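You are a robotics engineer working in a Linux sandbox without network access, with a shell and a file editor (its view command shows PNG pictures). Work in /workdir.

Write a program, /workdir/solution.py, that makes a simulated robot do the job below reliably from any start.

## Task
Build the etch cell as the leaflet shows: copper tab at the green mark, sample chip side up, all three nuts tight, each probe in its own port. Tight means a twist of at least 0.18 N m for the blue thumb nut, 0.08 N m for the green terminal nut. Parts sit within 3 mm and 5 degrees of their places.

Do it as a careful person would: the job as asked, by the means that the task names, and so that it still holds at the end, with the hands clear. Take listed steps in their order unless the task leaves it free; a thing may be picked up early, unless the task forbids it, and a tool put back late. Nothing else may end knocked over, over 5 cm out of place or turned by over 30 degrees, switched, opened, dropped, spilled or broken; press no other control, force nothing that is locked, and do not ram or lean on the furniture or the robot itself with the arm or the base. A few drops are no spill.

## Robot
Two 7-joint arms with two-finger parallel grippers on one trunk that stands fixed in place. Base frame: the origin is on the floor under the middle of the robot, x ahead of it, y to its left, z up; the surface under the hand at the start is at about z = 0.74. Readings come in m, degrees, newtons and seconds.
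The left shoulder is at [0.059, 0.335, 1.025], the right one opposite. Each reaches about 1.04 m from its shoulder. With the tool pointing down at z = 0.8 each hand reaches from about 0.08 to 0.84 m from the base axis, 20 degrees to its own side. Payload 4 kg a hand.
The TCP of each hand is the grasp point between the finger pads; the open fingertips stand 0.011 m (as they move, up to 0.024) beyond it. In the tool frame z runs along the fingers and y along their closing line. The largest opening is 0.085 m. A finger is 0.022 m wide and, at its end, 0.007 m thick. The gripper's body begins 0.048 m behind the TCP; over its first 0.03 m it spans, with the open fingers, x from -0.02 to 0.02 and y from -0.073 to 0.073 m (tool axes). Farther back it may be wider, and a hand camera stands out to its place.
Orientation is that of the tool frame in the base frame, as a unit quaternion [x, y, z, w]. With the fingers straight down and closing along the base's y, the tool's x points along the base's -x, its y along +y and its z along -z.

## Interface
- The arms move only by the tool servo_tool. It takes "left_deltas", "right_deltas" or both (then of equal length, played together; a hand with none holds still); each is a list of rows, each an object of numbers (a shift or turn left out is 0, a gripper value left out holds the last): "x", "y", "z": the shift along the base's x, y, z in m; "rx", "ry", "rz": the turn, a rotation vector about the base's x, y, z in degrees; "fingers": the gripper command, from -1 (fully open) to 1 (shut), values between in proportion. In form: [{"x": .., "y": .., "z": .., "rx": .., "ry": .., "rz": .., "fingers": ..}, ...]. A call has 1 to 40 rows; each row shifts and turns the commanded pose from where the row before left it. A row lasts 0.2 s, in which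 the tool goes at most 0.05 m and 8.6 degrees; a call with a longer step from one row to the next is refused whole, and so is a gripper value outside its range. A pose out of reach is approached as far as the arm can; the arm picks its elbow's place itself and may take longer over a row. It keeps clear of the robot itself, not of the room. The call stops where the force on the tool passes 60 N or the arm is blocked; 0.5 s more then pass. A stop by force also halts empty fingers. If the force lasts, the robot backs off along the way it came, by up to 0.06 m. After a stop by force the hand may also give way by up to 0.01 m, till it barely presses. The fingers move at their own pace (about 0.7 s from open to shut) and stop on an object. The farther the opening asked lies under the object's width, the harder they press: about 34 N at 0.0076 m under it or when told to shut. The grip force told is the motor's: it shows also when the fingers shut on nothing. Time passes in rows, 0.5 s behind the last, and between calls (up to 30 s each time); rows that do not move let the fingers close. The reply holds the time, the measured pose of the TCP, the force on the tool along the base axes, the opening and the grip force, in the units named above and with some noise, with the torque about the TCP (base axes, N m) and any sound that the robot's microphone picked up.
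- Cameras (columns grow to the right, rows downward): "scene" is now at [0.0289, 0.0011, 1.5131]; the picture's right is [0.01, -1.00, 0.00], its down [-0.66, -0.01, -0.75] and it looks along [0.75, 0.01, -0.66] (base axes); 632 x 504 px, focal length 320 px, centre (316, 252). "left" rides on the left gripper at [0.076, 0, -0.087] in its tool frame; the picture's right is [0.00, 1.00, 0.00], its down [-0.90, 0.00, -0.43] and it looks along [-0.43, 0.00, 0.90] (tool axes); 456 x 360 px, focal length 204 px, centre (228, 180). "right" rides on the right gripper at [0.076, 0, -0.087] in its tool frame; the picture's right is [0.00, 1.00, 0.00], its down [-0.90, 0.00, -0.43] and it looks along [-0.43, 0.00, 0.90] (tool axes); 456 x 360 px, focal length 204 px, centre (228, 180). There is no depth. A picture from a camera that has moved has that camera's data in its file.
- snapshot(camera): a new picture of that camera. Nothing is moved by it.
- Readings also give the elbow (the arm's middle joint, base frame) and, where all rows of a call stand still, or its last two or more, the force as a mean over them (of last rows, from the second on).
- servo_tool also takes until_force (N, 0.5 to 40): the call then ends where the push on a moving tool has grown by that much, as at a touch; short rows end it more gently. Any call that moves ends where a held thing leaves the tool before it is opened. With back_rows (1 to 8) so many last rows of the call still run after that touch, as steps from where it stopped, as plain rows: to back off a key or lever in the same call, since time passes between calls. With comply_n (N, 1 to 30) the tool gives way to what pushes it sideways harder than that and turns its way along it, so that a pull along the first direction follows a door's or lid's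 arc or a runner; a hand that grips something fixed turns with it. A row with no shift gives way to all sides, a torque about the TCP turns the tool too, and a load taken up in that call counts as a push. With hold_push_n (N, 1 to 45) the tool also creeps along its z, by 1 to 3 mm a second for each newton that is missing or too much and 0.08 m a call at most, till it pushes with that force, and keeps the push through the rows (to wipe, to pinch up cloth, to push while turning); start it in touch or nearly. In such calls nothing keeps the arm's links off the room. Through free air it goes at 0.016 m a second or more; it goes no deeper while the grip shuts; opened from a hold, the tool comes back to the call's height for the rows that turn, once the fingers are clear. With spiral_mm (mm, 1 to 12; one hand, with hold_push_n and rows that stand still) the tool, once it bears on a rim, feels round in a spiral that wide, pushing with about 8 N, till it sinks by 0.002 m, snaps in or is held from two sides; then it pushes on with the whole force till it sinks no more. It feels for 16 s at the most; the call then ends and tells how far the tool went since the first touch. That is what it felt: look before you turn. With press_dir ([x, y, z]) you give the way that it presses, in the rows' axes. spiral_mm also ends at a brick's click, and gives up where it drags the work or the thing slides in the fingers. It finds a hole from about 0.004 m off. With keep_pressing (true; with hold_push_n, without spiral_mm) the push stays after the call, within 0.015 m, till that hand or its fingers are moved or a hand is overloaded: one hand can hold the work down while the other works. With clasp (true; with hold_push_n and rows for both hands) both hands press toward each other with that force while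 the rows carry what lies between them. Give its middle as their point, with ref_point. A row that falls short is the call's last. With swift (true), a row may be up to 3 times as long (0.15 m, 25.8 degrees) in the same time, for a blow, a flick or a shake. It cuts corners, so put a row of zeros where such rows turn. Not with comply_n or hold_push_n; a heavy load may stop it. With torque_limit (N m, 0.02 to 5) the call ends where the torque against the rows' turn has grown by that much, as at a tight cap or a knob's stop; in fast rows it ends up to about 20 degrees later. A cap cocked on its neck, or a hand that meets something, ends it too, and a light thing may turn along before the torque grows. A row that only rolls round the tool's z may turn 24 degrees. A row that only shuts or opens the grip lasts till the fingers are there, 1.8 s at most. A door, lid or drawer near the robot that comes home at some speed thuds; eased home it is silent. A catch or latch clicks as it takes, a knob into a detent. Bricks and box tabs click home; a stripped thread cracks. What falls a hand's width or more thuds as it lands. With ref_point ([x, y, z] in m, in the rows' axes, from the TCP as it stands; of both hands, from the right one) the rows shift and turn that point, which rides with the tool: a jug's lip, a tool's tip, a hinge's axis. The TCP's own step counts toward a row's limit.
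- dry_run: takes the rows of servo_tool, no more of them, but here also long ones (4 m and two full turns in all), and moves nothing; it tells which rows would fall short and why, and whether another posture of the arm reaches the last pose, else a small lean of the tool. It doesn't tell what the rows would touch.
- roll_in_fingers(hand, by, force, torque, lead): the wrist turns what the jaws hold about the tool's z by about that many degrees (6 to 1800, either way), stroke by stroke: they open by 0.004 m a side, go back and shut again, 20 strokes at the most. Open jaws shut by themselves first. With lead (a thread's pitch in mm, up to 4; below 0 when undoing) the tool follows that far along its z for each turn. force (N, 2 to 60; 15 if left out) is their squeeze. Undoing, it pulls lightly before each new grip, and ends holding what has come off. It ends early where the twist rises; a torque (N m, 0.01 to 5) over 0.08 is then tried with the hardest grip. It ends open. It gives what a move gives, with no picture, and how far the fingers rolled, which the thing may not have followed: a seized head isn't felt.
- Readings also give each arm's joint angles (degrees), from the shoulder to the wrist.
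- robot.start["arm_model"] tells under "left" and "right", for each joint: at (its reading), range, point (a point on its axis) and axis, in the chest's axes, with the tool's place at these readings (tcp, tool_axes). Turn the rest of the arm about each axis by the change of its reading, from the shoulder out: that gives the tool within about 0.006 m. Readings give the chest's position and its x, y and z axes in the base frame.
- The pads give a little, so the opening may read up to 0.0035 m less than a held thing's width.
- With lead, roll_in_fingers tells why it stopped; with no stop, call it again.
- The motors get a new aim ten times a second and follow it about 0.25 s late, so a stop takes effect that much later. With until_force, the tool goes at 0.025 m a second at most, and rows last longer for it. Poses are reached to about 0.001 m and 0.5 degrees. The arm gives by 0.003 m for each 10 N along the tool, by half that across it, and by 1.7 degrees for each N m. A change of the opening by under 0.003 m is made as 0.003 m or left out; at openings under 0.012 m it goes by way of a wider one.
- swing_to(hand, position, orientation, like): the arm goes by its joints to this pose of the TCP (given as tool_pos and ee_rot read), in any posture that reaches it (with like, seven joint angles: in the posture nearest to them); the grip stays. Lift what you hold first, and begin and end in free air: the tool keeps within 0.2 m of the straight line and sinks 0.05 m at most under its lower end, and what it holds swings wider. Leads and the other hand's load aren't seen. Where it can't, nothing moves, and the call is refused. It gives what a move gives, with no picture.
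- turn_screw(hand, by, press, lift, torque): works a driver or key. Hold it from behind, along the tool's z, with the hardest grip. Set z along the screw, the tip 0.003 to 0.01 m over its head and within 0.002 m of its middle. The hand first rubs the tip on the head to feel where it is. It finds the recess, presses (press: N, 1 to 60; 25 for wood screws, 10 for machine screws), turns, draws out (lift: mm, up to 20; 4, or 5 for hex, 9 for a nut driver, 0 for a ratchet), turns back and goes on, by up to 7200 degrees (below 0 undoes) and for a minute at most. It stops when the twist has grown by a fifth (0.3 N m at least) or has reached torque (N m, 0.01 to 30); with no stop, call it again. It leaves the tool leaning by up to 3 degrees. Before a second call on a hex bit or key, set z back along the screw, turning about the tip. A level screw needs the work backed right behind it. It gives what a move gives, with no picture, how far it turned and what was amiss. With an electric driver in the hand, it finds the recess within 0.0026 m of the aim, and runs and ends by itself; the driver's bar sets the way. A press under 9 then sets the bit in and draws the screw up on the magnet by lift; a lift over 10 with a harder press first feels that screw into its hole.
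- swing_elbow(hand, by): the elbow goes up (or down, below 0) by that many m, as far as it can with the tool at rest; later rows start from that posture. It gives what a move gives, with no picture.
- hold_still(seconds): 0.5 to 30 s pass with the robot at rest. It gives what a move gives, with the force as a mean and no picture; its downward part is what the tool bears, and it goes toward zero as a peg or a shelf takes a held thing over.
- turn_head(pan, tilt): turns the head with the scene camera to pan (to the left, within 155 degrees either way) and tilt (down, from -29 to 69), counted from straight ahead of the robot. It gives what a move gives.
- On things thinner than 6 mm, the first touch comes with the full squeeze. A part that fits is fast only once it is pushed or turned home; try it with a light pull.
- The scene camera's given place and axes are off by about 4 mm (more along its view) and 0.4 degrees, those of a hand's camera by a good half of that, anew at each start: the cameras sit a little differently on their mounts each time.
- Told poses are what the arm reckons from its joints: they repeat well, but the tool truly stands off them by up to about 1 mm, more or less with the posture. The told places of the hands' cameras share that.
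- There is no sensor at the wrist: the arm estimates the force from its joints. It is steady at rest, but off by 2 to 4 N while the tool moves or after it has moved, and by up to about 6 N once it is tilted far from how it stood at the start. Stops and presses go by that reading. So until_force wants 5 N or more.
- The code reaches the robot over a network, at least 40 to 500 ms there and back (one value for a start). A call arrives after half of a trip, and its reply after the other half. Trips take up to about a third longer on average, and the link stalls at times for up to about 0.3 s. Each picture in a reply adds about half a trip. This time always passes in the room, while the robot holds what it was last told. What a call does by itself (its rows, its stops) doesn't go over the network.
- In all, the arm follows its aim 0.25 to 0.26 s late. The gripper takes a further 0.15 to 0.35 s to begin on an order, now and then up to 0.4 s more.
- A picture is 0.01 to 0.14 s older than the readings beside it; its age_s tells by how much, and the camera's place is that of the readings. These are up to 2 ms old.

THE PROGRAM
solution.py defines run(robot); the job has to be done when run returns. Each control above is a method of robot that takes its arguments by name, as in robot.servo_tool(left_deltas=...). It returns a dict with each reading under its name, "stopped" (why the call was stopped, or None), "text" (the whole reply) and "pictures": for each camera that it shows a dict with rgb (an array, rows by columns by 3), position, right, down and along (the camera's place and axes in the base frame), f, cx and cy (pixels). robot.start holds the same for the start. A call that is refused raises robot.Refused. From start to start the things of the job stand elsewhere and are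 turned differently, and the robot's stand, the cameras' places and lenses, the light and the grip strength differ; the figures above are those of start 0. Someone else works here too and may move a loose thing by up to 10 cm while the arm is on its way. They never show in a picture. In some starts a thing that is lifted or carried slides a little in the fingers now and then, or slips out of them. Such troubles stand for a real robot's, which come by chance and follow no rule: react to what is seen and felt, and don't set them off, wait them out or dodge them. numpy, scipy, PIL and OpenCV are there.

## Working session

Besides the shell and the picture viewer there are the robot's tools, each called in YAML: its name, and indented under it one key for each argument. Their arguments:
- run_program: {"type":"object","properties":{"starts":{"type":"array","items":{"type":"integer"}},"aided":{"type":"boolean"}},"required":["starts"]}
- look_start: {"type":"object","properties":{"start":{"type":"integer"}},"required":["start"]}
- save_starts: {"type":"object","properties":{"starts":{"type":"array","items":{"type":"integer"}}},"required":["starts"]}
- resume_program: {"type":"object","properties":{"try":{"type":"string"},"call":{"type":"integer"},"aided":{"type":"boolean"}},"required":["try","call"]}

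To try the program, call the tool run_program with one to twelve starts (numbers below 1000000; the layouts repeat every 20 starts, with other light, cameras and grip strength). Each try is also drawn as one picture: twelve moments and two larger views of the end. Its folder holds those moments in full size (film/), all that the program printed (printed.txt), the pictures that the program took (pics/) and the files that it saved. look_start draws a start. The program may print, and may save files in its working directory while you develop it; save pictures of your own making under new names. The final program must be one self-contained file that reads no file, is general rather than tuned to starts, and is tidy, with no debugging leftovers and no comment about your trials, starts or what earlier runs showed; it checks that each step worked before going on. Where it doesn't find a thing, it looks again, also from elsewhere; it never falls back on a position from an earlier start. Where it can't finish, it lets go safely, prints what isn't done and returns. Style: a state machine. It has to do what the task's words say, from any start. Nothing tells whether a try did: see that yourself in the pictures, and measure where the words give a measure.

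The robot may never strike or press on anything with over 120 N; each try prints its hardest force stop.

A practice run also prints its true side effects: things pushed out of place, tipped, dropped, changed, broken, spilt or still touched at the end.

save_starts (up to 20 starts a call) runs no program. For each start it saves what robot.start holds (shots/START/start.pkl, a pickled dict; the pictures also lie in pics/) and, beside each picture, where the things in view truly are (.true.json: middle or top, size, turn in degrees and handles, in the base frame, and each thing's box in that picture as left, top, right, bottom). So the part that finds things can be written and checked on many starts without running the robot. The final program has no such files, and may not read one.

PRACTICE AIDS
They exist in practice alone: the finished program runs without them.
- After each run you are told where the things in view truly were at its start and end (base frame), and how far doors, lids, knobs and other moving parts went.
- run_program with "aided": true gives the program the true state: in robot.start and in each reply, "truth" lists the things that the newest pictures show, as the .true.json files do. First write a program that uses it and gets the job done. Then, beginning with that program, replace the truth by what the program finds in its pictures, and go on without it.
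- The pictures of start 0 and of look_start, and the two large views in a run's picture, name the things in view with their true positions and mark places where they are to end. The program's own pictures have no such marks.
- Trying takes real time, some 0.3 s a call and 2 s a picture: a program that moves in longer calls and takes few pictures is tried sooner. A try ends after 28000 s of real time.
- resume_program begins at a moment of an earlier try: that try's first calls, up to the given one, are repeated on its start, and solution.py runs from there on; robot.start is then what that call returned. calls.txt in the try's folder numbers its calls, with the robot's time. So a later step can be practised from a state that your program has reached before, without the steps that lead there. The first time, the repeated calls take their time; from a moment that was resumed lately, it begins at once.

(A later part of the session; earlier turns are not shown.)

```bash
cd /workdir; cat src/b_vision.py | sed -n 1,330p
```

```text
# ---------------------------------------------------------------------------------------------
# Pictures
# ---------------------------------------------------------------------------------------------

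def to_hsv(rgb):
    return cv2.cvtColor(np.float32(rgb).reshape(-1, 1, 3) / 255, cv2.COLOR_RGB2HSV).reshape(rgb.shape)


def sample(image, pixels):
    """The image at an array of pixel positions with two leading axes; zero outside of it."""
    return cv2.remap(image, np.float32(pixels), None, cv2.INTER_LINEAR)


class View:
    """A hand camera's picture. It shares `mount`, the error of the camera's told place, with its hand."""

    def __init__(self, picture, tcp, mount, opening):
        self.rgb = cv2.GaussianBlur(np.float32(picture["rgb"]), (0, 0), 0.6)
        self.focal = picture["f"]
        self.centre = np.array([picture["cx"], picture["cy"]]) - 0.5
        axes = np.array([picture["right"], picture["down"], picture["along"]]).T
        self.tool = frame(tcp, Rotation.from_matrix(axes @ CAMERA_IN_TOOL[:3, :3].T).as_rotvec(degrees=True))
        self.told = self.tool @ CAMERA_IN_TOOL
        self.mount = mount
        self.masks = {}
        self.free = np.zeros(self.rgb.shape[:2], np.float32)
        self.free[2:-2, 2:-2] = 1
        for hull in gripper_hulls(opening):
            corners = cv2.convexHull(np.int32(np.round(self.project(carry(self.tool, hull)))))
            cv2.fillConvexPoly(self.free, corners, 0)
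        self.free = cv2.erode(self.free, np.ones((3, 3), np.uint8))

    def camera(self, mount=None):
        mount = self.mount if mount is None else mount
        return self.told @ frame(mount[:3], mount[3:])

    @property
    def eye(self):
        return self.camera()[:3, 3]

    def project(self, points, mount=None):
        local = carry(inv(self.camera(mount)), points)
        return local[..., :2] / np.maximum(local[..., 2:], 1.0) * self.focal + self.centre

    def on_plane(self, pixel, z):
        ray = self.camera()[:3, :3] @ np.append((pixel - self.centre) / self.focal, 1)
        return self.eye + ray * (z - self.eye[2]) / min(ray[2], -1e-6)

    def scale(self, point):
        """Pixels per millimetre at a point."""
        return self.focal / max(carry(inv(self.camera()), point)[2], 1.0)

    def shows(self, pixels):
        return sample(self.free, pixels[None])[0] > 0.99

    def colours(self, points):
        """The HSV colours at those of the points that are in view."""
        pixels = self.project(points)
        seen = self.shows(pixels)
        return to_hsv(sample(self.rgb, pixels[None])[0])[seen]

    def mask(self, colour):
        if colour not in self.masks:
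            self.masks[colour] = np.uint8((colour.match(to_hsv(self.rgb)) > 0.5) & (self.free > 0))
        return self.masks[colour]

    def trace(self, pixels, normals, span, colour=None, inset=0.0):
        """Finds an edge along each outward normal: its offset, and whether there is a clear one.

        An edge counts for more if it has the colour on its inner side, behind a wall that is inset pixels wide.
        """
        steps = np.arange(-span - 2.5, span + 1.01, 0.5)
        along = normals[:, ::-1] * (1, -1)
        lines = pixels[:, None] + steps[:, None] * normals[:, None]
        profile = sum(sample(self.rgb, lines + k * along[:, None]) for k in (-1, 0, 1)) / 3
        slope = norm(profile[:, 4:] - profile[:, 2:-2], axis=2)
        offsets = steps[3:-1]
        before, peak, after = slope[:, :-2], slope[:, 1:-1], slope[:, 2:]
        merit = np.sqrt(peak) * (peak >= before) * (peak > after) * np.exp(-0.5 * (offsets[1:-1] / span) ** 2)
        if colour is not None:
            inside = sample(self.rgb, lines[:, :-6] - (inset * normals.T).T[:, None])
            merit *= 0.35 + 0.65 * colour.match(to_hsv(inside))
        rows, best = np.arange(len(pixels)), merit.argmax(axis=1)
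        before, peak, after = before[rows, best], peak[rows, best], after[rows, best]
        offset = offsets[1:-1][best] + 0.25 * np.clip((after - before) / np.maximum(2 * peak - before - after, 1e-3), -1, 1)
        return offset, (merit[rows, best] > 0) & (peak > 5)


def solve(residuals, start, centre, sigma, rounds=3, trust=1.0):
    """Robust least squares on residuals in units of their noise, with a normal prior on the unknowns.

    trust, under 1, allows for residuals that are not independent of each other.
    """
    x = np.array(start, float)
    free = np.flatnonzero(sigma)
    for _ in range(rounds):
        r = residuals(x)
        jacobian = np.array([(residuals(x + 0.01 * np.eye(len(x))[i]) - r) / 0.01 for i in free]).T
        weighted = trust * jacobian.T / (1 + (r / 1.5) ** 2)
        prior = np.asarray(sigma, float)[free] ** -2
        x[free] -= np.linalg.solve(weighted @ jacobian + np.diag(prior), weighted @ r + prior * (x - centre)[free])
    return x


@dataclass
class Fit:
    pose: np.ndarray
    quality: float


# ---------------------------------------------------------------------------------------------
# Fitting parts to the edges in the pictures
# ---------------------------------------------------------------------------------------------

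@lru_cache(maxsize=None)
def edge_samples(kind):
    """Points on the slab's edges, their outward normals, the depth of the wall under each and whether its foot shows."""
    samples = []
    for outline in kind.outlines:
        for start, end in zip(np.array(outline.path[:-1], float), np.array(outline.path[1:], float)):
            length = norm(end - start)
            way = (end - start) / length
            samples += [((*(start + s * way), outline.z), (way[1], -way[0], 0), outline.depth, outline.footed)
                        for s in np.linspace(2.5, length - 2.5, int(length / (3 if length < 60 else 5)))]
    for x, radius, z, depth in kind.holes:
        samples += [(way * radius + (x, 0, z), -way, depth, False) for way in circle(1, 0, 12)]
    return tuple(map(np.array, zip(*samples)))


def hidden(eye, points, thing, margin):
    """Whether the thing's boxes, grown by a margin, stand between the eye and each point."""
    to_local = inv(thing.pose)
    start = carry(to_local, points)
    way = carry(to_local, eye) - start
    way[np.abs(way) < 1e-6] = 1e-6
    result = np.zeros(len(points), bool)
    for box in thing.kind.boxes:
        corners = box.corners()
        times = (np.array([corners[0] - margin, corners[6] + margin])[:, None] - start) / way
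        result |= np.maximum(times.min(axis=0).max(axis=1), 0) < np.minimum(times.max(axis=0).min(axis=1), 1)
    return result


def screened(eye, points, things, margin):
    """Whether any of the things hides each point."""
    return np.any([np.zeros(len(points), bool), *(hidden(eye, points, thing, margin) for thing in things)], axis=0)


def image_normals(view, points, outward, along):
    pixels = view.project(points)
    tangent = view.project(points + 0.5 * along) - pixels
    normals = tangent[:, ::-1] * (1, -1) / np.maximum(norm(tangent, axis=1, keepdims=True), 1e-9)
    sign = np.sign(np.sum(normals * (view.project(points + 0.5 * outward) - pixels), axis=1))
    return pixels, normals * sign[:, None]


@dataclass
class Edges:
    """Model points, and the picture's edges that were matched to them."""
    view: View
    points: np.ndarray
    pixels: np.ndarray
    normals: np.ndarray
    noise: np.ndarray
    sought: int

    def misses(self, pose, mount=None):
        return np.sum((self.view.project(carry(pose, self.points), mount) - self.pixels) * self.normals, axis=1)


def slab_edges(kind, pose, view, span, others=()):
    """The slab's silhouette, and the top edges over walls that show wide enough to tell both apart."""
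    tops, normals, depths, footed = edge_samples(kind)
    feet, outward = tops - depths[:, None] * UP, normals @ pose[:3, :3].T
    pixels, across = image_normals(view, carry(pose, tops), outward, np.cross(pose[:3, 2], outward))
    wall = np.sum((view.project(carry(pose, feet)) - pixels) * across, axis=1)
    at_foot = footed & (wall > 0)
    at_top = ~at_foot | (wall > 2 * span)
    local, outward = np.vstack([tops[at_top], feet[at_foot]]), np.vstack([outward[at_top], outward[at_foot]])
    noise = 0.12 * span + np.append(0.3 * np.clip(wall[at_top], 0, 2.5), 0.15 * np.clip(wall[at_foot], 0, 1.5))

    points = carry(pose, local)
    pixels, across = image_normals(view, points, outward, np.cross(pose[:3, 2], outward))
    seen = view.shows(pixels) & view.shows(pixels + 2 * across) & view.shows(pixels - 2 * across)
    seen &= ~hidden(view.eye, points, Thing(kind, pose), -0.3) & ~screened(view.eye, points, others, 2.0)
    offset, clear = view.trace(pixels, across, span, kind.colour, np.append(0 * wall[at_top], wall[at_foot]))
    use = seen & clear
    return Edges(view, local[use], (pixels + offset[:, None] * across)[use], across[use], noise[use], int(seen.sum()))


def round_edges(kind, pose, view, span, others=()):
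    """The silhouette of a round part: the outer arcs of its stout drums' rims, as far as nothing hides them."""
    rims = [np.vstack([circle(diameter / 2, z, 2 * int(diameter)) for z in ends]) for diameter, *ends in kind.drums]
    shapes = [np.float32(view.project(carry(pose, rim))) for rim in rims]
    parts = [(np.zeros((0, 3)), np.zeros((0, 2)), np.zeros((0, 2)), np.zeros(0, bool), np.zeros(0, bool))]
    for (diameter, _, _), rim, shape in zip(kind.drums, rims, shapes):
        corners = np.flatnonzero(~screened(view.eye, carry(pose, rim), others, -1.5))
        if len(corners) < 3 or diameter < 0.4 * kind.width:
            continue
        corners = corners[cv2.convexHull(shape[corners], returnPoints=False)[:, 0]]
        local, pixels = rim[corners], shape[corners]
        tangents = np.roll(pixels, -1, axis=0) - np.roll(pixels, 1, axis=0)
        across = tangents[:, ::-1] * (1, -1) / np.maximum(norm(tangents, axis=1, keepdims=True), 1e-6)
        seen = view.shows(pixels) & view.shows(pixels + 2 * across)
        for other in shapes:
            if other is not shape:
                seen &= cover(pixels, other, 1.5, 0.1) < 0.5
        offset, clear = view.trace(pixels, across, span, kind.colour if diameter == kind.width else None)
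        parts.append((local, pixels + offset[:, None] * across, across, seen, seen & clear))
    local, pixels, across, seen, use = map(np.concatenate, zip(*parts))
    return Edges(view, local[use], pixels[use], across[use], np.full(use.sum(), 0.3 + 0.12 * span), int(seen.sum()))


def face_points(kind):
    """Points on the slab's top faces, a little inside their edges."""
    points, normals, *_ = edge_samples(kind)
    return points - 3 * normals


def face_match(kind, pose, views, others=()):
    """The share of the slab's top that has its colour."""
    colours = []
    for view in views:
        points = carry(pose, face_points(kind))
        seen = ~hidden(view.eye, points, Thing(kind, pose), -0.3) & ~screened(view.eye, points, others, 1.0)
        if seen.any():
            colours.append(view.colours(points[seen]))
    colours = np.vstack(colours) if colours else np.zeros((0, 3))
    if len(colours) < 10:
        return 0.0
    return float(surface_match(kind, colours).mean())


def surface_match(kind, hsv):
    match = kind.colour.match(hsv)
    if kind is COPPER:      # glare bleaches the bare metal
        match = np.maximum(match, 0.6 * Colour(value=(0.93, 2)).match(hsv))
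    return match


NARROW, WIDE = (3, 2, 2), (7, 5, 3, 2, 2)       # how many pixels far edges are sought, round by round


def fit_edges(kind, guess, views, sigma, spans=WIDE, others=(), axes=None):
    """Fits the pose to the edges. sigma tells how well the guess is known, in the given axes or the part's own."""
    axes = guess if axes is None else axes
    slab = isinstance(kind, Slab)

    def pose_at(v):
        return axes @ frame(v[:3], v[3:]) @ inv(axes) @ guess

    x = np.zeros(6)
    for span in spans:
        found = [(slab_edges if slab else round_edges)(kind, pose_at(x), view, span, others) for view in views]
        if sum(len(edges.points) for edges in found) < (20 if slab else 8):
            return Fit(guess, 0.0)
        x = solve(lambda v: np.concatenate([e.misses(pose_at(v)) / e.noise for e in found]),
                  x, np.zeros(6), sigma, trust=1.0 if slab else 0.3)
    pose = pose_at(x)
    close = sum(np.sum(np.abs(edges.misses(pose)) < 0.7 + edges.noise) for edges in found)
    share = close / sum(edges.sought for edges in found)
    colour = face_match(kind, pose, views, others) / 0.5 if slab else round_match(kind, pose, views) / 0.4
    return Fit(pose, share * min(1.0, colour))


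WORKSPACE = ((270, -700), (870, 700))


def top_view(kind, views, z, xs, ys):
    """The views blended on a level plane: where they show it, the slab's colour there and the edges' tensor."""
    grid = np.dstack([*np.meshgrid(xs, ys), np.full((len(ys), len(xs)), z)])
    total, weights = 0.0, 0.0
    for view in views:
        pixels = view.project(grid)
        top = sample(view.rgb, pixels)
        weight = cv2.erode(np.float32(sample(view.free, pixels) > 0.99), np.ones((3, 3), np.uint8))
        weight *= np.float32((view.eye[2] - z) / norm(grid - view.eye, axis=2)) ** 10
        along_x, along_y = (cv2.Sobel(top, cv2.CV_32F, *order, scale=0.2) for order in ((1, 0), (0, 1)))
        tensor = [np.sum(a * b, axis=2) for a, b in ((along_x, along_x), (along_x, along_y), (along_y, along_y))]
        total = total + weight * np.float32([surface_match(kind, to_hsv(top)), *tensor])
        weights = weights + weight
    return np.float32(weights > 0), *(total / np.maximum(weights, 1e-12))


def slab_candidates(kind, views, z, count=4):
    """Rough poses of a slab whose underside is near z, by matching its outline in a top view."""
    cell = 4.0
    outline = kind.outlines[0]
    xs, ys = (np.arange(low - 60, high + 60, cell) for low, high in zip(*WORKSPACE))
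    valid, match, xx, xy, yy = top_view(kind, views, z + outline.z, xs, ys)
    local, normals, *_ = edge_samples(kind)
    on_outline = (local[:, 2] == outline.z) & (np.abs(normals).max(axis=1) == 1)
    local, normals = local[on_outline], normals[on_outline]
    inside = local - (3 if kind is BODY else 8) * normals
    half = int(np.abs(local[:, :2]).max() * 1.45 / cell) + 2

    def mean_over(image, points, yaw):
        kernel = np.zeros((2 * half + 1,) * 2, np.float32)
        cells = np.int32(np.round(carry(level((0, 0, 0), yaw), points)[:, :2] / cell)) + half
        np.add.at(kernel, (cells[:, 1], cells[:, 0]), 1 / len(points))
        seen, total = (cv2.filter2D(a, -1, kernel, borderType=cv2.BORDER_CONSTANT) for a in (valid, image * valid))
        return (total / np.maximum(seen, 0.6)).clip(0)

    best, best_yaw = np.zeros(valid.shape), np.zeros(valid.shape)
    for yaw in np.arange(0, 360 // len(kind.turns), 4):
        score = mean_over(match, inside, yaw)
        for axis, power in ((0, 0.4), (1, 0.8)):
            c, s, _ = heading(yaw + 90 * axis)
            across = (c * c * xx + 2 * c * s * xy + s * s * yy).clip(0)
            edge = np.float32(np.clip((np.sqrt(across) - np.sqrt((xx + yy - across).clip(0))) / 18, 0, 1))
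            score = score * mean_over(edge, local[np.abs(normals[:, axis]) == 1], yaw) ** power
        best_yaw[score > best] = yaw
        best = np.maximum(best, score)
    poses = []
    while len(poses) < count and best.max() > 0.15:
        row, column = np.unravel_index(best.argmax(), best.shape)
        poses.append(level((xs[column], ys[row], z), best_yaw[row, column]))
        cv2.circle(best, (int(column), int(row)), int(kind.width / 2 / cell), 0, -1)
    return poses


def in_workspace(point):
    return bool(np.all(point[:2] > WORKSPACE[0]) and np.all(point[:2] < WORKSPACE[1]))


# ---------------------------------------------------------------------------------------------
# Finding round parts by drawing them into the picture
# ---------------------------------------------------------------------------------------------
```

```bash
cd /workdir; cat src/b_vision.py | sed -n 331,600p
```

```text
def patches(view, colour):
    """The middle and the area of each patch of a colour."""
    _, _, stats, middles = cv2.connectedComponentsWithStats(view.mask(colour))
    return [(middle, area) for middle, area in zip(middles[1:], stats[1:, cv2.CC_STAT_AREA]) if area >= 8]


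def cover(pixels, corners, swell, blur):
    """How much of each pixel the convex hull of the corners covers, in a blurred picture."""
    hull = cv2.convexHull(np.float32(corners))[:, 0]
    outward = (np.roll(hull, -1, axis=0) - hull)[:, ::-1] * np.float32((1, -1))
    outward /= np.maximum(norm(outward, axis=1, keepdims=True), 1e-6)
    distance = (outward @ pixels.T - np.sum(outward * hull, axis=1, keepdims=True)).max(axis=0)
    return 0.5 - 0.5 * np.tanh((distance - np.float32(swell)) / np.float32(blur))


class Window:
    """The pixels on and round a part, and the background that they would show without it."""

    def __init__(self, kind, pose, view, blur, others):
        self.view, self.blur = view, np.hypot(1.2 * blur, 1.1)
        eye = carry(inv(pose), view.eye)[2]
        self.shapes = []        # the walls and faces as convex shapes, the farthest first
        for diameter, bottom, top in kind.drums_toward(eye):
            middle = carry(pose, [(0, 0, (bottom + top) / 2)])
            if top < kind.high and screened(view.eye, middle, others, 0)[0]:
                continue
            face = top if 2 * eye > bottom + top else bottom
            self.shapes += [np.vstack([circle(diameter / 2, z) for z in (bottom, top)]), circle(diameter / 2, face)]
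            bore = circle(kind.bore / 2, face)
        if kind.bore:
            self.shapes.append(bore)

        part = np.zeros(view.free.shape, np.uint8)
        for shape in self.shapes:
            cv2.fillConvexPoly(part, cv2.convexHull(np.int32(np.round(view.project(carry(pose, shape))))), 1)
        left, top, width, height = cv2.boundingRect(part)
        left, top = max(left - 16, 0), max(top - 16, 0)
        area = np.s_[top:top + height + 32, left:left + width + 32]
        rgb, free, part = view.rgb[area], view.free[area], part[area]
        part = part | (grown(part, 6) & view.mask(kind.colour)[area])
        outside = free * (1 - grown(part, 2))
        background = sum(share * cv2.GaussianBlur(np.dstack([rgb * outside[..., None], outside]), (0, 0), reach)
                         for share, reach in ((1, 1), (1e-3, 6)))
        background = background[..., :3] / np.maximum(background[..., 3:], 1e-12)
        change = cv2.GaussianBlur((rgb - background) * (free * grown(part, 2))[..., None], (0, 0), blur)
        use = grown(part, int(1.5 + blur)) * free > 0
        if blur > 1.5:
            use[::2] = use[:, ::2] = False
        self.pixels = np.float32(np.argwhere(use)[:, ::-1] + (left, top))
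        self.background = cv2.GaussianBlur(background, (0, 0), blur)[use]
        self.colours = self.background + change[use]

    def misses(self, pose, swell):
        """The picture less the drawn part, whose shapes get the colours and shading that suit best."""
        slope = (self.pixels - self.pixels.mean(axis=0)).T / 20
        open_share, layers = 1.0, []
        for index, shape in reversed(list(enumerate(self.shapes))):
            share = open_share * cover(self.pixels, self.view.project(carry(pose, shape)), swell, self.blur)
            layers += [share] if index % 2 else [share, *(share * slope)]
            open_share = open_share - share
        layers = np.array(layers)
        own = self.colours - open_share[:, None] * self.background
        return own - layers.T @ np.linalg.solve(layers @ layers.T + 0.01 * np.eye(len(layers)), layers @ own)

    def explained(self, pose, swell):
        left, whole = (np.minimum(norm(change, axis=1), 60) ** 2
                       for change in (self.misses(pose, swell), self.colours - self.background))
        return 1 - left.sum() / (whole + 1).sum()


def grown(mask, by):
    return cv2.dilate(mask, cv2.getStructuringElement(cv2.MORPH_ELLIPSE, (2 * by + 1,) * 2))


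def round_match(kind, pose, views):
    """The share of the part's coloured drum that has its colour."""
    points = carry(pose, np.vstack([circle(0.36 * kind.width, z) for z in (kind.high - 1, kind.high)]))
    matches = np.concatenate([kind.colour.paled(0.4).match(view.colours(points)) for view in views])
    return float(matches.mean()) if len(matches) >= 10 else 0.0


def nudged(kind, pose, by):
    """The pose of a round part, shifted and turned about its middle in its own axes."""
    return pose @ frame(kind.middle * UP) @ frame(by[:3], by[3:6]) @ frame(-kind.middle * UP)


def fit_round(kind, guess, views, sigma, others=()):
    """Fits the pose to the pictures. sigma tells how well the guess is known, in the part's own axes."""
    x = np.zeros(7)     # the last unknown is how much the lens widens or narrows the shapes
    for blur in (2.5, 1.6, 0.7, 0.7):
        windows = [Window(kind, nudged(kind, guess, x), view, blur, others) for view in views]
        windows = [window for window in windows if len(window.pixels) > 25]
        if not windows:
            return Fit(guess, 0.0)
        x = solve(lambda v: np.concatenate([w.misses(nudged(kind, guess, v), v[6]).ravel() for w in windows]) / (20 * blur),
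                  x, np.zeros(7), (*sigma, 0.2), trust=0.06 * blur ** 3)
    pose = nudged(kind, guess, x)
    explained = np.mean([window.explained(pose, x[6]) for window in windows])
    return Fit(pose, float(explained) * min(1.0, round_match(kind, pose, views) / 0.4))


class Patch:
    """The pixels on and round a part, and how much of each has the part's colour."""

    def __init__(self, kind, pose, view, blur):
        self.kind, self.view, self.blur = kind, view, np.hypot(1.2 * blur, 0.8)
        middle = middle_of(kind, pose)
        reach = min(0.8 * np.hypot(kind.width, kind.high - kind.low) * view.scale(middle) + 2 * blur, 60)
        steps = np.arange(-reach, reach, max(1.0, 0.7 * blur))
        pixels = np.dstack(np.meshgrid(steps, steps)).reshape(-1, 2)
        pixels = np.float32(pixels[norm(pixels, axis=1) < reach] + view.project(middle))
        mask = cv2.GaussianBlur(np.float32(view.mask(kind.colour.paled(0.6))), (0, 0), blur)
        seen = view.shows(pixels)
        self.pixels, self.shares = pixels[seen], sample(mask, pixels[None])[0][seen]

    def misses(self, pose, swell):
        """The part drawn at this pose less the picture. Its narrow drums and its bore are not coloured."""
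        kind, drawn = self.kind, 0.0
        eye = carry(inv(pose), self.view.eye)[2]

        def covered(points, grow):
            return cover(self.pixels, self.view.project(carry(pose, points)), grow, self.blur)

        for diameter, bottom, top in kind.drums_toward(eye):
            coloured = diameter > 0.9 * kind.width
            rims = np.vstack([circle(diameter / 2, z) for z in (bottom, top)])
            drawn += (coloured - drawn) * covered(rims, swell if coloured else -swell)
        if kind.bore and not 0 < eye < kind.height:
            drawn *= 1 - 0.6 * covered(circle(kind.bore / 2, kind.height if eye > 0 else 0), -swell)
        return drawn - self.shares


def fit_patch(kind, guess, views, sigma):
    """Fits the pose to the part's colour alone, which shadows and shiny steel don't mislead."""
    x = np.zeros(7)
    for blur in (2.5, 1.5, 0.8, 0.8):
        patches = [Patch(kind, nudged(kind, guess, x), view, blur) for view in views]
        patches = [patch for patch in patches if len(patch.pixels) > 25]
        if not patches:
            return Fit(guess, 0.0)

        def misses(v):
            return np.concatenate([patch.misses(nudged(kind, guess, v), v[6]) for patch in patches])

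        x = solve(lambda v: misses(v) / 0.2, x, np.zeros(7), (*sigma, 0.3), trust=0.3)
    return Fit(nudged(kind, guess, x), 1 - 1.3 * np.sum(misses(x) ** 2) / sum(np.sum(p.shares ** 2) + 1 for p in patches))


def centred_at(kind, point, tilt=0.0, way=0.0):
    """The pose of a round part with its middle at the point, tilted toward a bearing."""
    return level(point, way) @ frame(turn=(0, tilt, 0)) @ frame(-kind.middle * UP)


def best_of(fits):
    return max(fits, key=lambda fit: fit.quality)


def fit_standing(kind, point, views, others):
    """Fits a round part that stands upright or leans on something."""
    upright = fit_round(kind, centred_at(kind, point), views, (8, 8, 8, 0, 0, 0), others)
    point = middle_of(kind, upright.pose) if upright.quality > 0.5 else point
    leaning = best_of(fit_round(kind, centred_at(kind, point, 20, way), views, (4, 4, 4, 20, 20, 0), others)
                      for way in range(0, 360, 90))
    fit = leaning if 12 < tilt_of(leaning.pose) < 50 and leaning.quality > upright.quality + 0.012 else upright
    return Fit(fit.pose, min(fit.quality, 0.25 + fit_patch(kind, fit.pose, views, (1, 1, 1, 0, 0, 0)).quality))


def shaft_contrast(pose, views):
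    """How much the shaft of a probe that lies at this pose stands out from both of its sides."""
    line, side = carry(pose, np.outer(np.linspace(4, 38, 12), UP)), 5 * np.cross(pose[:3, 2], UP)
    left, shaft, right = (np.vstack([sample(view.rgb, view.project(line + k * side)[None])[0] for view in views]) for k in (-1, 0, 1))
    return np.median(np.minimum(norm(shaft - left, axis=1), norm(shaft - right, axis=1)))


def fit_fallen(kind, point, views):
    """Fits a nut or a probe that lies on its side, or a nut that stands on its head."""
    poses = [centred_at(kind, point, 90, way) for way in range(0, 360, 45)] + [centred_at(kind, point, 180)] * (kind in NUTS)
    fit = best_of(fit_patch(kind, pose, views, (8, 8, 8, 25, 3, 0)) for pose in poses)
    if kind in PROBES:      # its head looks the same either way round
        fit.pose = max((nudged(kind, fit.pose, (0, 0, 0, way + off, 0, 0)) for way in (0, 180) for off in (0, -2, 2, -4, 4)),
                       key=lambda pose: shaft_contrast(pose, views))
    return fit


def fit_any_way_up(kind, point, views, others=()):
    if kind in PROBES:
        return fit_fallen(kind, point, views)
    standing = fit_standing(kind, point, views, others)
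    return best_of([standing, fit_fallen(kind, point, views)]) if kind in NUTS and standing.quality < 0.85 else standing


def round_candidates(kind, views, z):
    """Points near height z where the views show a patch of the part's colour and size, the surest first."""
    sightings = []
    for view in views:
        for pixel, area in patches(view, kind.colour):
            point = view.on_plane(pixel, z)
            size = area / (kind.width * max(kind.width, kind.high - kind.low) * view.scale(point) ** 2)
            if in_workspace(point) and 0.2 < size < 2.2:
                sightings.append(point)
    points = []
    while sightings:
        group = max(([p for p in sightings if norm(p - seed) < 13] for seed in sightings), key=len)
        points.append(np.mean(group, axis=0))
        sightings = [p for p in sightings if norm(p - points[-1]) > 14]
    return points


def blocked(eye, point, others):
    """Whether something tall stands between the eye and the point."""
    tall = [thing for thing in others if thing.kind.height > 30 and not hidden(point, point[None], thing, 5)[0]]
    return screened(eye, point + circle(7, 5, 8), tall, 0).mean() > 0.2


def nearest_views(views, point, others):
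    """Up to three of the views that show the point and its surroundings, the nearest first."""
    showing = [view for view in views
               if view.shows(view.project(point + circle(12, 0, 8))).all() and not blocked(view.eye, point, others)]
    return sorted(showing, key=lambda view: norm(view.eye - point))[:3]


# ---------------------------------------------------------------------------------------------
# Calibrating a hand camera
# ---------------------------------------------------------------------------------------------

def pad_edges(view, span):
    """The outlines of the wide open finger pads, matched in the picture."""
    samples = []
    for side in (-1, 1):
        y, z = side * WIDEST / 2, 10.05
        samples += [((-10.2, y, z - back), (0, -side, 0), (0, 0, 1)) for back in np.linspace(5, 20, 5)]
        samples += [((x, y, z), (0, -side, 0), (1, 0, 0)) for x in np.linspace(-7, 7, 5)]
        samples += [((9.3, y + side * out, z), (1, 0, 0), (0, 1, 0)) for out in (2, 3, 4, 5)]
    local, outward, along = np.array(samples, float).transpose(1, 0, 2)
    axes = view.tool[:3, :3].T
    pixels, across = image_normals(view, carry(view.tool, local), outward @ axes, along @ axes)
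    offset, clear = view.trace(pixels, across, span, Colour(value=(-1, 0.4)))
    found = pixels + offset[:, None] * across
    use = clear & (sample(view.rgb, (found + 3 * across)[None])[0].max(axis=1) > 100)
    return Edges(view, local[use], found[use], across[use], np.full(use.sum(), 0.15 * span), len(local))


def calibrate(views, base):
    """Finds the views' mount error from the finger pads and from the base seen from several sides."""
    mount = views[0].mount
    x = np.zeros(6)
    for span in (9, 6, 4, 3, 2, 2):
        pads = [pad_edges(view, span) for view in views]
        pose = base @ level(x[:3], x[5])
        edges = [slab_edges(BASE, pose, view, span) for view in views]

        def residuals(v):
            moved = base @ level(v[:3], v[5])
            return np.concatenate([e.misses(moved, v[6:]) / e.noise for e in edges]
                                  + [e.misses(e.view.tool, v[6:]) / e.noise for e in pads])

        result = solve(residuals, np.append(x, mount), np.zeros(12), (20, 20, 3, 0, 0, 5, 3, 3, 3, 0.3, 0.3, 0.3), 4)
        x, mount[:] = result[:6], result[6:]
    pose = base @ level(x[:3], x[5])
    close = sum(np.sum(np.abs(e.misses(pose)) < 0.7 + e.noise) for e in edges)
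    return Fit(pose, close / max(sum(e.sought for e in edges), 1))
```

```bash
cd /workdir; cat src/c_arm.py src/d_plan.py
```

```text
# ---------------------------------------------------------------------------------------------
# Moving the arms
# ---------------------------------------------------------------------------------------------

class Trouble(Exception):
    """A step did not work out."""


class Link:
    """The robot's controls and its newest readings."""

    def __init__(self, robot):
        self.robot = robot
        self.readings = dict(robot.start)

    def call(self, control, **arguments):
        try:
            reply = getattr(self.robot, control)(**arguments)
        except self.robot.Refused as refusal:
            raise Trouble(f"{control} was refused: {refusal}") from refusal
        self.readings.update(reply)
        return reply


WRIST_BACK = 309.5      # from the TCP to the middle of the wrist
REACH = 724.0           # from the shoulder to the wrist, with the elbow still a little bent
POSTURES = {"left": [0, 45, -45, 70, 35, 75, 50], "right": [-20, 40, -60, 90, 35, 70, 50]}


def rows_between(poses):
    return [dict(zip(("x", "y", "z", "rx", "ry", "rz"),
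                     map(float, (*(end[:3, 3] - start[:3, 3]) / 1000, *turn_between(start, end)))))
            for start, end in zip(poses, poses[1:])]


def fingers_row(opening):
    return {"fingers": float(np.clip(1 - 2 * opening / WIDEST, -1, 1))}


class Hand:
    def __init__(self, link, name):
        self.link, self.name = link, name
        self.side = 1 if name == "left" else -1
        shoulder = np.dot(link.readings["arm_model"][name]["point"][1], link.readings["chest axes"])
        self.shoulder = 1000 * (shoulder + link.readings["chest position"])
        self.mount = np.zeros(6)    # the error of its camera's told place
        self.height_error = 0.0     # and of its own told height
        self.calibrated = False
        self.aim = None             # where it was last sent
        self.parked = False

    def reading(self, what):
        return self.link.readings[f"{self.name}_{what}"]

    @property
    def pose(self):
        return frame(1000 * np.array(self.reading("tool_pos")) - self.height_error * UP,
                     Rotation.from_quat(self.reading("ee_rot")).as_rotvec(degrees=True))

    @property
    def opening(self):
        return 1000 * self.reading("opening")

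    def holds(self, width):
        return width - 5 < self.opening < width + 3

    def look(self):
        """Lets the arm settle and takes a picture."""
        self.link.call("hold_still", seconds=0.5)
        picture = self.link.call("snapshot", camera=self.name)["pictures"][self.name]
        return View(picture, self.pose[:3, 3], self.mount, self.opening)

    # Where the arm can go

    def arm(self, pose):
        """From the shoulder to the wrist."""
        return pose[:3, 3] - WRIST_BACK * pose[:3, 2] - self.shoulder

    def attitude(self, pose):
        """The tool's lean as a rotation vector, and its roll: 0 with the camera toward the shoulder."""
        lean = turn_onto(-UP, pose[:3, 2])
        yaw = bearing(-(frame(turn=-lean) @ pose)[:3, 0])
        return lean, (self.side * (yaw - bearing(self.arm(pose))) + 32) % 360 - 32

    def upright(self, position, roll=90.0):
        return tool_pose(position, bearing(position - self.shoulder) + self.side * roll)

    def within_reach(self, pose):
        """The pose, drawn toward the shoulder at its height as far as need be."""
        arm = self.arm(pose)
        excess = norm(arm[:2]) - np.sqrt(max((REACH + 4) ** 2 - arm[2] ** 2, 0))
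        return shifted(pose, -max(excess, 0) * heading(bearing(arm)))

    def path(self, start, goal, step):
        """Poses from start to goal, eased at both ends, that don't turn the last joint through its stop."""
        def place(pose):
            lean, roll = self.attitude(pose)
            return np.array([*pose[:3, 3], *lean, bearing(self.arm(pose)) + self.side * roll])

        first, change = place(start), place(goal) - place(start)
        count = int(1.5 * max(norm(change[:3]) / step, (norm(change[3:6]) + abs(change[6])) / 8)) + 2
        shares = np.linspace(0, 1, count + 1)[1:]
        places = first + np.outer(shares ** 2 * (3 - 2 * shares), change)
        return [self.within_reach(frame(p[:3], p[3:6]) @ tool_pose((0, 0, 0), p[6])) for p in places]

    def can_follow(self, poses):
        """Asks the robot whether the arm gets through these poses, one after the other."""
        route = [self.pose]
        for pose in poses:
            route += self.path(route[-1], pose, 1000)[::-6][::-1]
        reply = self.link.call("dry_run", **{f"{self.name}_deltas": rows_between(route)[:40]})
        return f"{self.name} hand would fall short" not in reply

    # Moves

    def origin(self):
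        """Where the next move counts from. The arm settles with some scatter, so a small error is only partly made up for."""
        pose = self.pose
        if self.aim is None or norm((self.aim - pose)[:3, 3]) > 2.5:
            return pose
        return between(pose, self.aim, 0.6)

    def follow(self, route, **options):
        """Goes through these poses, a row for each; returns why it was stopped, if it was."""
        rows, self.aim, self.parked = rows_between(route), None, False
        for first in range(0, len(rows), 40):
            stopped = self.link.call("servo_tool", **{f"{self.name}_deltas": rows[first:first + 40]}, **options)["stopped"]
            if stopped:
                return stopped
        self.aim = route[-1]
        return None

    def move(self, *goals, step=45.0):
        """Goes through free air by way of these poses."""
        route = [self.origin()]
        for goal in goals:
            route += self.path(route[-1], goal, step)
        stopped = self.follow(route)
        if stopped or norm(self.pose[:3, 3] - route[-1][:3, 3]) > 5:
            raise Trouble(f"the {self.name} hand did not get where it was sent: {stopped or 'it fell short'}")

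    def travel(self, goal, height, step=45.0):
        """Goes up till the TCP is at least this high, across, and down to the goal."""
        start = self.pose
        corners = [at_height(pose, height) for pose in (start, goal) if pose[2, 3] < height - 3]
        self.move(*corners, goal, step=step)

    def feel(self, goal, step, force=7.0):
        """Goes straight to the goal in short steps; returns whether it got there without a touch."""
        start = self.origin()
        count = int(max(norm((goal - start)[:3, 3]) / step, norm(turn_between(start, goal)) / 2)) + 1
        return not self.follow([between(start, goal, share) for share in np.linspace(0, 1, count + 1)], until_force=force)

    def set_fingers(self, opening):
        self.link.call("servo_tool", **{f"{self.name}_deltas": [fingers_row(opening)]})

    def stroke(self, start, by, width, thread):
        """Takes a nut anew at start and turns it by a few degrees; returns whether it ran freely."""
        back = [between(self.origin(), start, share) for share in (0, 0.3, 0.7, 1)]
        rows = [fingers_row(width + 6), *rows_between(back), fingers_row(width - 1.5)]
        self.aim = None if self.link.call("servo_tool", **{f"{self.name}_deltas": rows})["stopped"] else start
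        end = raised(turned(start, -by * UP, start[:3, 3]), -thread.pitch * by / 360)
        return self.aim is not None and not self.follow([between(start, end, share) for share in (0, 0.2, 0.5, 0.8, 1)],
                                                        torque_limit=thread.twist)

    def screw(self, by, thread):
        """Turns a nut down by so many degrees at most; returns how far it went, and whether it became tight."""
        self.aim = None
        reply = self.link.call("roll_in_fingers", hand=self.name, by=by, lead=thread.pitch, torque=thread.twist)
        tight = "torque asked for" in (reply["stopped"] or "")
        if reply["stopped"] and not tight:
            raise Trouble(f"the screwing was stopped: {reply['stopped']}")
        return reply["fingers rolled"], tight

    def swing(self, pose):
        """Goes to the pose by the joints, into the arm's usual posture."""
        self.aim = None
        self.link.call("swing_to", hand=self.name, position=(pose[:3, 3] / 1000).tolist(),
                       orientation=Rotation.from_matrix(pose[:3, :3]).as_quat().tolist(), like=POSTURES[self.name])

    def park(self):
        if not self.parked:
            self.swing(tool_pose((420, self.side * 520, 980), self.side * 90))
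            self.parked = True


# ---------------------------------------------------------------------------------------------
# Choosing a grasp
# ---------------------------------------------------------------------------------------------

FINGER_GAP = 5.0        # on each side of a part, with the fingers open round it
TIP_GAP = 1.1           # between the fingertips and what a part lies on
LIFT = 55.0


def room_among(things, points, padding):
    """The smallest gap between the points and the things, each taken as a column that stands on the table."""
    if np.any(points[:, 2] - padding < TABLE_Z + 0.5):
        return 0.0
    room = 20.0
    for thing in things:
        hull = carry(thing.pose, thing.kind.hull())
        near = np.all((points > (*hull.min(axis=0)[:2] - 30, 0)) & (points < hull.max(axis=0) + 30), axis=1)
        if not near.any():
            continue
        if isinstance(thing.kind, Round):
            middle = hull.mean(axis=0)
            gaps = norm((points[near] - middle)[:, :2], axis=1) - norm((hull - middle)[:, :2], axis=1).max()
            columns = [(gaps, points[near, 2] - hull[:, 2].max())]
        else:
            x, y, z = carry(inv(thing.pose), points[near]).T
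            columns = [(np.hypot((abs(x - box.x) - box.length / 2).clip(0), (abs(y - box.y) - box.width / 2).clip(0)),
                        z - box.top) for box in thing.kind.boxes]
        for gaps, heights in columns:
            room = np.min((gaps - padding[near])[heights - padding[near] < 0.5], initial=room)
    return room


def hand_room(things, tool, width):
    """The room that the hand has there, with the fingers shut on this width or open round it."""
    return min(room_among(things, carry(tool, points), padding)
               for points, padding in (hand_points(width + 2 * FINGER_GAP), tip_points(width)))


@dataclass
class Plan:
    hand: Hand
    grip: np.ndarray    # the tool's pose in the part's frame
    start: np.ndarray   # the part's pose as it is taken
    goal: np.ndarray    # and as it is let go


@dataclass(eq=False)
class Target:
    """Where a part may be put."""
    poses: list
    entry: float = 0.0
    lowest_tips: float = TIP_GAP    # over the part's lowest point
    along_axis: bool = False        # whether the tool has to be in line with the part


def stances(hand, poses, grip, lift):
    """Those of the part's poses at which the arm can hold it by this grip, each with a cost, the best first."""
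    result = []
    for pose in poses:
        tool = pose @ grip
        if tool[2, 2] > -0.33:
            continue
        lean, roll = hand.attitude(tool)
        reach = norm(hand.arm(raised(tool, lift)))
        outward = -tool[:3, 2] @ heading(bearing(hand.arm(tool)))
        if 300 < reach < REACH and 20 < roll < 270 and outward < 0.5:
            result.append((norm(lean) / 10 + (abs(roll - 110) / 70) ** 2 + max(reach - 695, 0) / 10 + 4 * max(outward, 0), pose))
    return sorted(result, key=lambda stance: stance[0])


def grip_band(kind):
    """The middle and the half height of the band of the part's side that the fingers may take."""
    low, high = (kind.low, kind.high) if isinstance(kind, Round) else (kind.boxes[0].bottom, kind.boxes[0].top)
    half = min(high - low, 20) / 2
    return high - half, half


def grips(kind, target):
    """Grips that have the edge of the fingertips at the middle of the band, each with a cost."""
    middle, _ = grip_band(kind)
    if isinstance(kind, Round):
        sites, pitches = [(0, 0)], (0,) if target.along_axis else range(-180, 180, 5)
    else:
        sites = product((-27, 27) if kind is COPPER else (-24, -12, 0, 12, 24), (0, 180))
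        pitches = np.arange(-25, 25.1, 2.5)
    for (x, yaw), pitch in product(sites, pitches):
        yield abs(x) / 10, tool_pose((x, 0, middle), yaw, pitch) @ frame((0, 0, -fingertip(kind.width)))


def deepest(kind, pose, grip, lowest_tips):
    """How much deeper the grip can be before the fingertips come too near to what the part rests on."""
    tool = pose @ grip
    tips = carry(tool, [(x, 0, fingertip(kind.width)) for x in (-PAD_HALF, PAD_HALF)])
    return (tips[:, 2].min() - carry(pose, kind.hull())[:, 2].min() - lowest_tips) / -tool[2, 2]


def overlap(kind, grip):
    """Over what height the pads bear on the part's side."""
    middle, half = grip_band(kind)
    tips = carry(grip, (0, 0, fingertip(kind.width)))
    xs = (0,) if isinstance(kind, Round) else tips[0] + np.linspace(-9, 9, 7)
    x, _, z = carry(inv(grip), [(x, 0, middle + z) for x in xs for z in np.linspace(-half, half, 81)]).T
    return 2 * half * np.mean((abs(x) < PAD_HALF - 1.5) & (z < fingertip(kind.width)))


def roomiest(options, grip, kind, things):
    """The cheapest of the stances in which the hand has room, with its cost."""
    best = (np.inf, None)
    for cost, pose in options:
        if cost >= best[0]:
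            break
        room = hand_room(things, pose @ grip, kind.width)
        if isinstance(kind, Slab):
            points, padding = hand_points(kind.width + 2 * FINGER_GAP)
            room = min(room, 2 * room_among([Thing(kind, pose)], carry(pose @ grip, points), padding))
        if room > 1.5:
            best = min(best, (cost + 0.6 * max(8 - room, 0), pose), key=lambda stance: stance[0])
    return best


def plan_moves(thing, target, hands, obstacles):
    """Ways for one hand to take the thing to the target, the best first."""
    kind = thing.kind
    starts = [thing.pose] if isinstance(kind, Slab) else spun(thing.pose)
    shifts = (0,) if isinstance(kind, Slab) or target.along_axis else (0, -3, 3, -6, 6)
    options = []
    for hand, (grip_cost, shallow) in product(hands, list(grips(kind, target))):
        picks = stances(hand, starts, shallow, LIFT)
        places = picks and stances(hand, target.poses, shallow, target.entry + 15)
        for shift in shifts if places else ():
            grip = shallow @ frame((shift, 0, 0))
            depth = min(grip_band(kind)[1], deepest(kind, picks[0][1], grip, TIP_GAP),
                        deepest(kind, places[0][1], grip, target.lowest_tips))
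            for less in (0, 2, 4):
                deep = grip @ frame((0, 0, depth - less))
                bearing_height = overlap(kind, deep)
                if bearing_height > 1.9:
                    cost = grip_cost + abs(shift) / 3 + less / 2 + 20 / bearing_height
                    options.append((cost + picks[0][0] + places[0][0], cost, hand, deep, picks, places))
    found = []
    for bound, cost, hand, grip, picks, places in sorted(options, key=lambda option: option[0]):
        while found and found[0][0] <= bound:
            yield found.pop(0)[1]
        pick_cost, start = roomiest(picks, grip, kind, obstacles)
        place_cost, goal = roomiest(places if start is not None else (), grip, kind, obstacles)
        if goal is not None:
            found.append((cost + pick_cost + place_cost, Plan(hand, grip, start, goal)))
            found.sort(key=lambda entry: entry[0])
    yield from (plan for _, plan in found)


def spun(pose):
    """The poses in which a round part looks the same."""
    return [pose @ level((0, 0, 0), yaw) for yaw in range(0, 360, 15)]


def free_spot(base, obstacles, radius):
    """A place on the bare table in front of the base, for both hands."""
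    def merit(spot):
        ring = np.vstack([circle(r, TABLE_Z + 1) for r in np.arange(0, radius + 1, 15)]) + (*spot, 0)
        return 20 * room_among(obstacles, ring, np.zeros(len(ring))) - norm(spot - base[:2, 3]) - abs(spot[1]) / 2

    return max((np.array(spot, float) for spot in product(range(330, 500, 20), range(-180, 181, 30))), key=merit)
```

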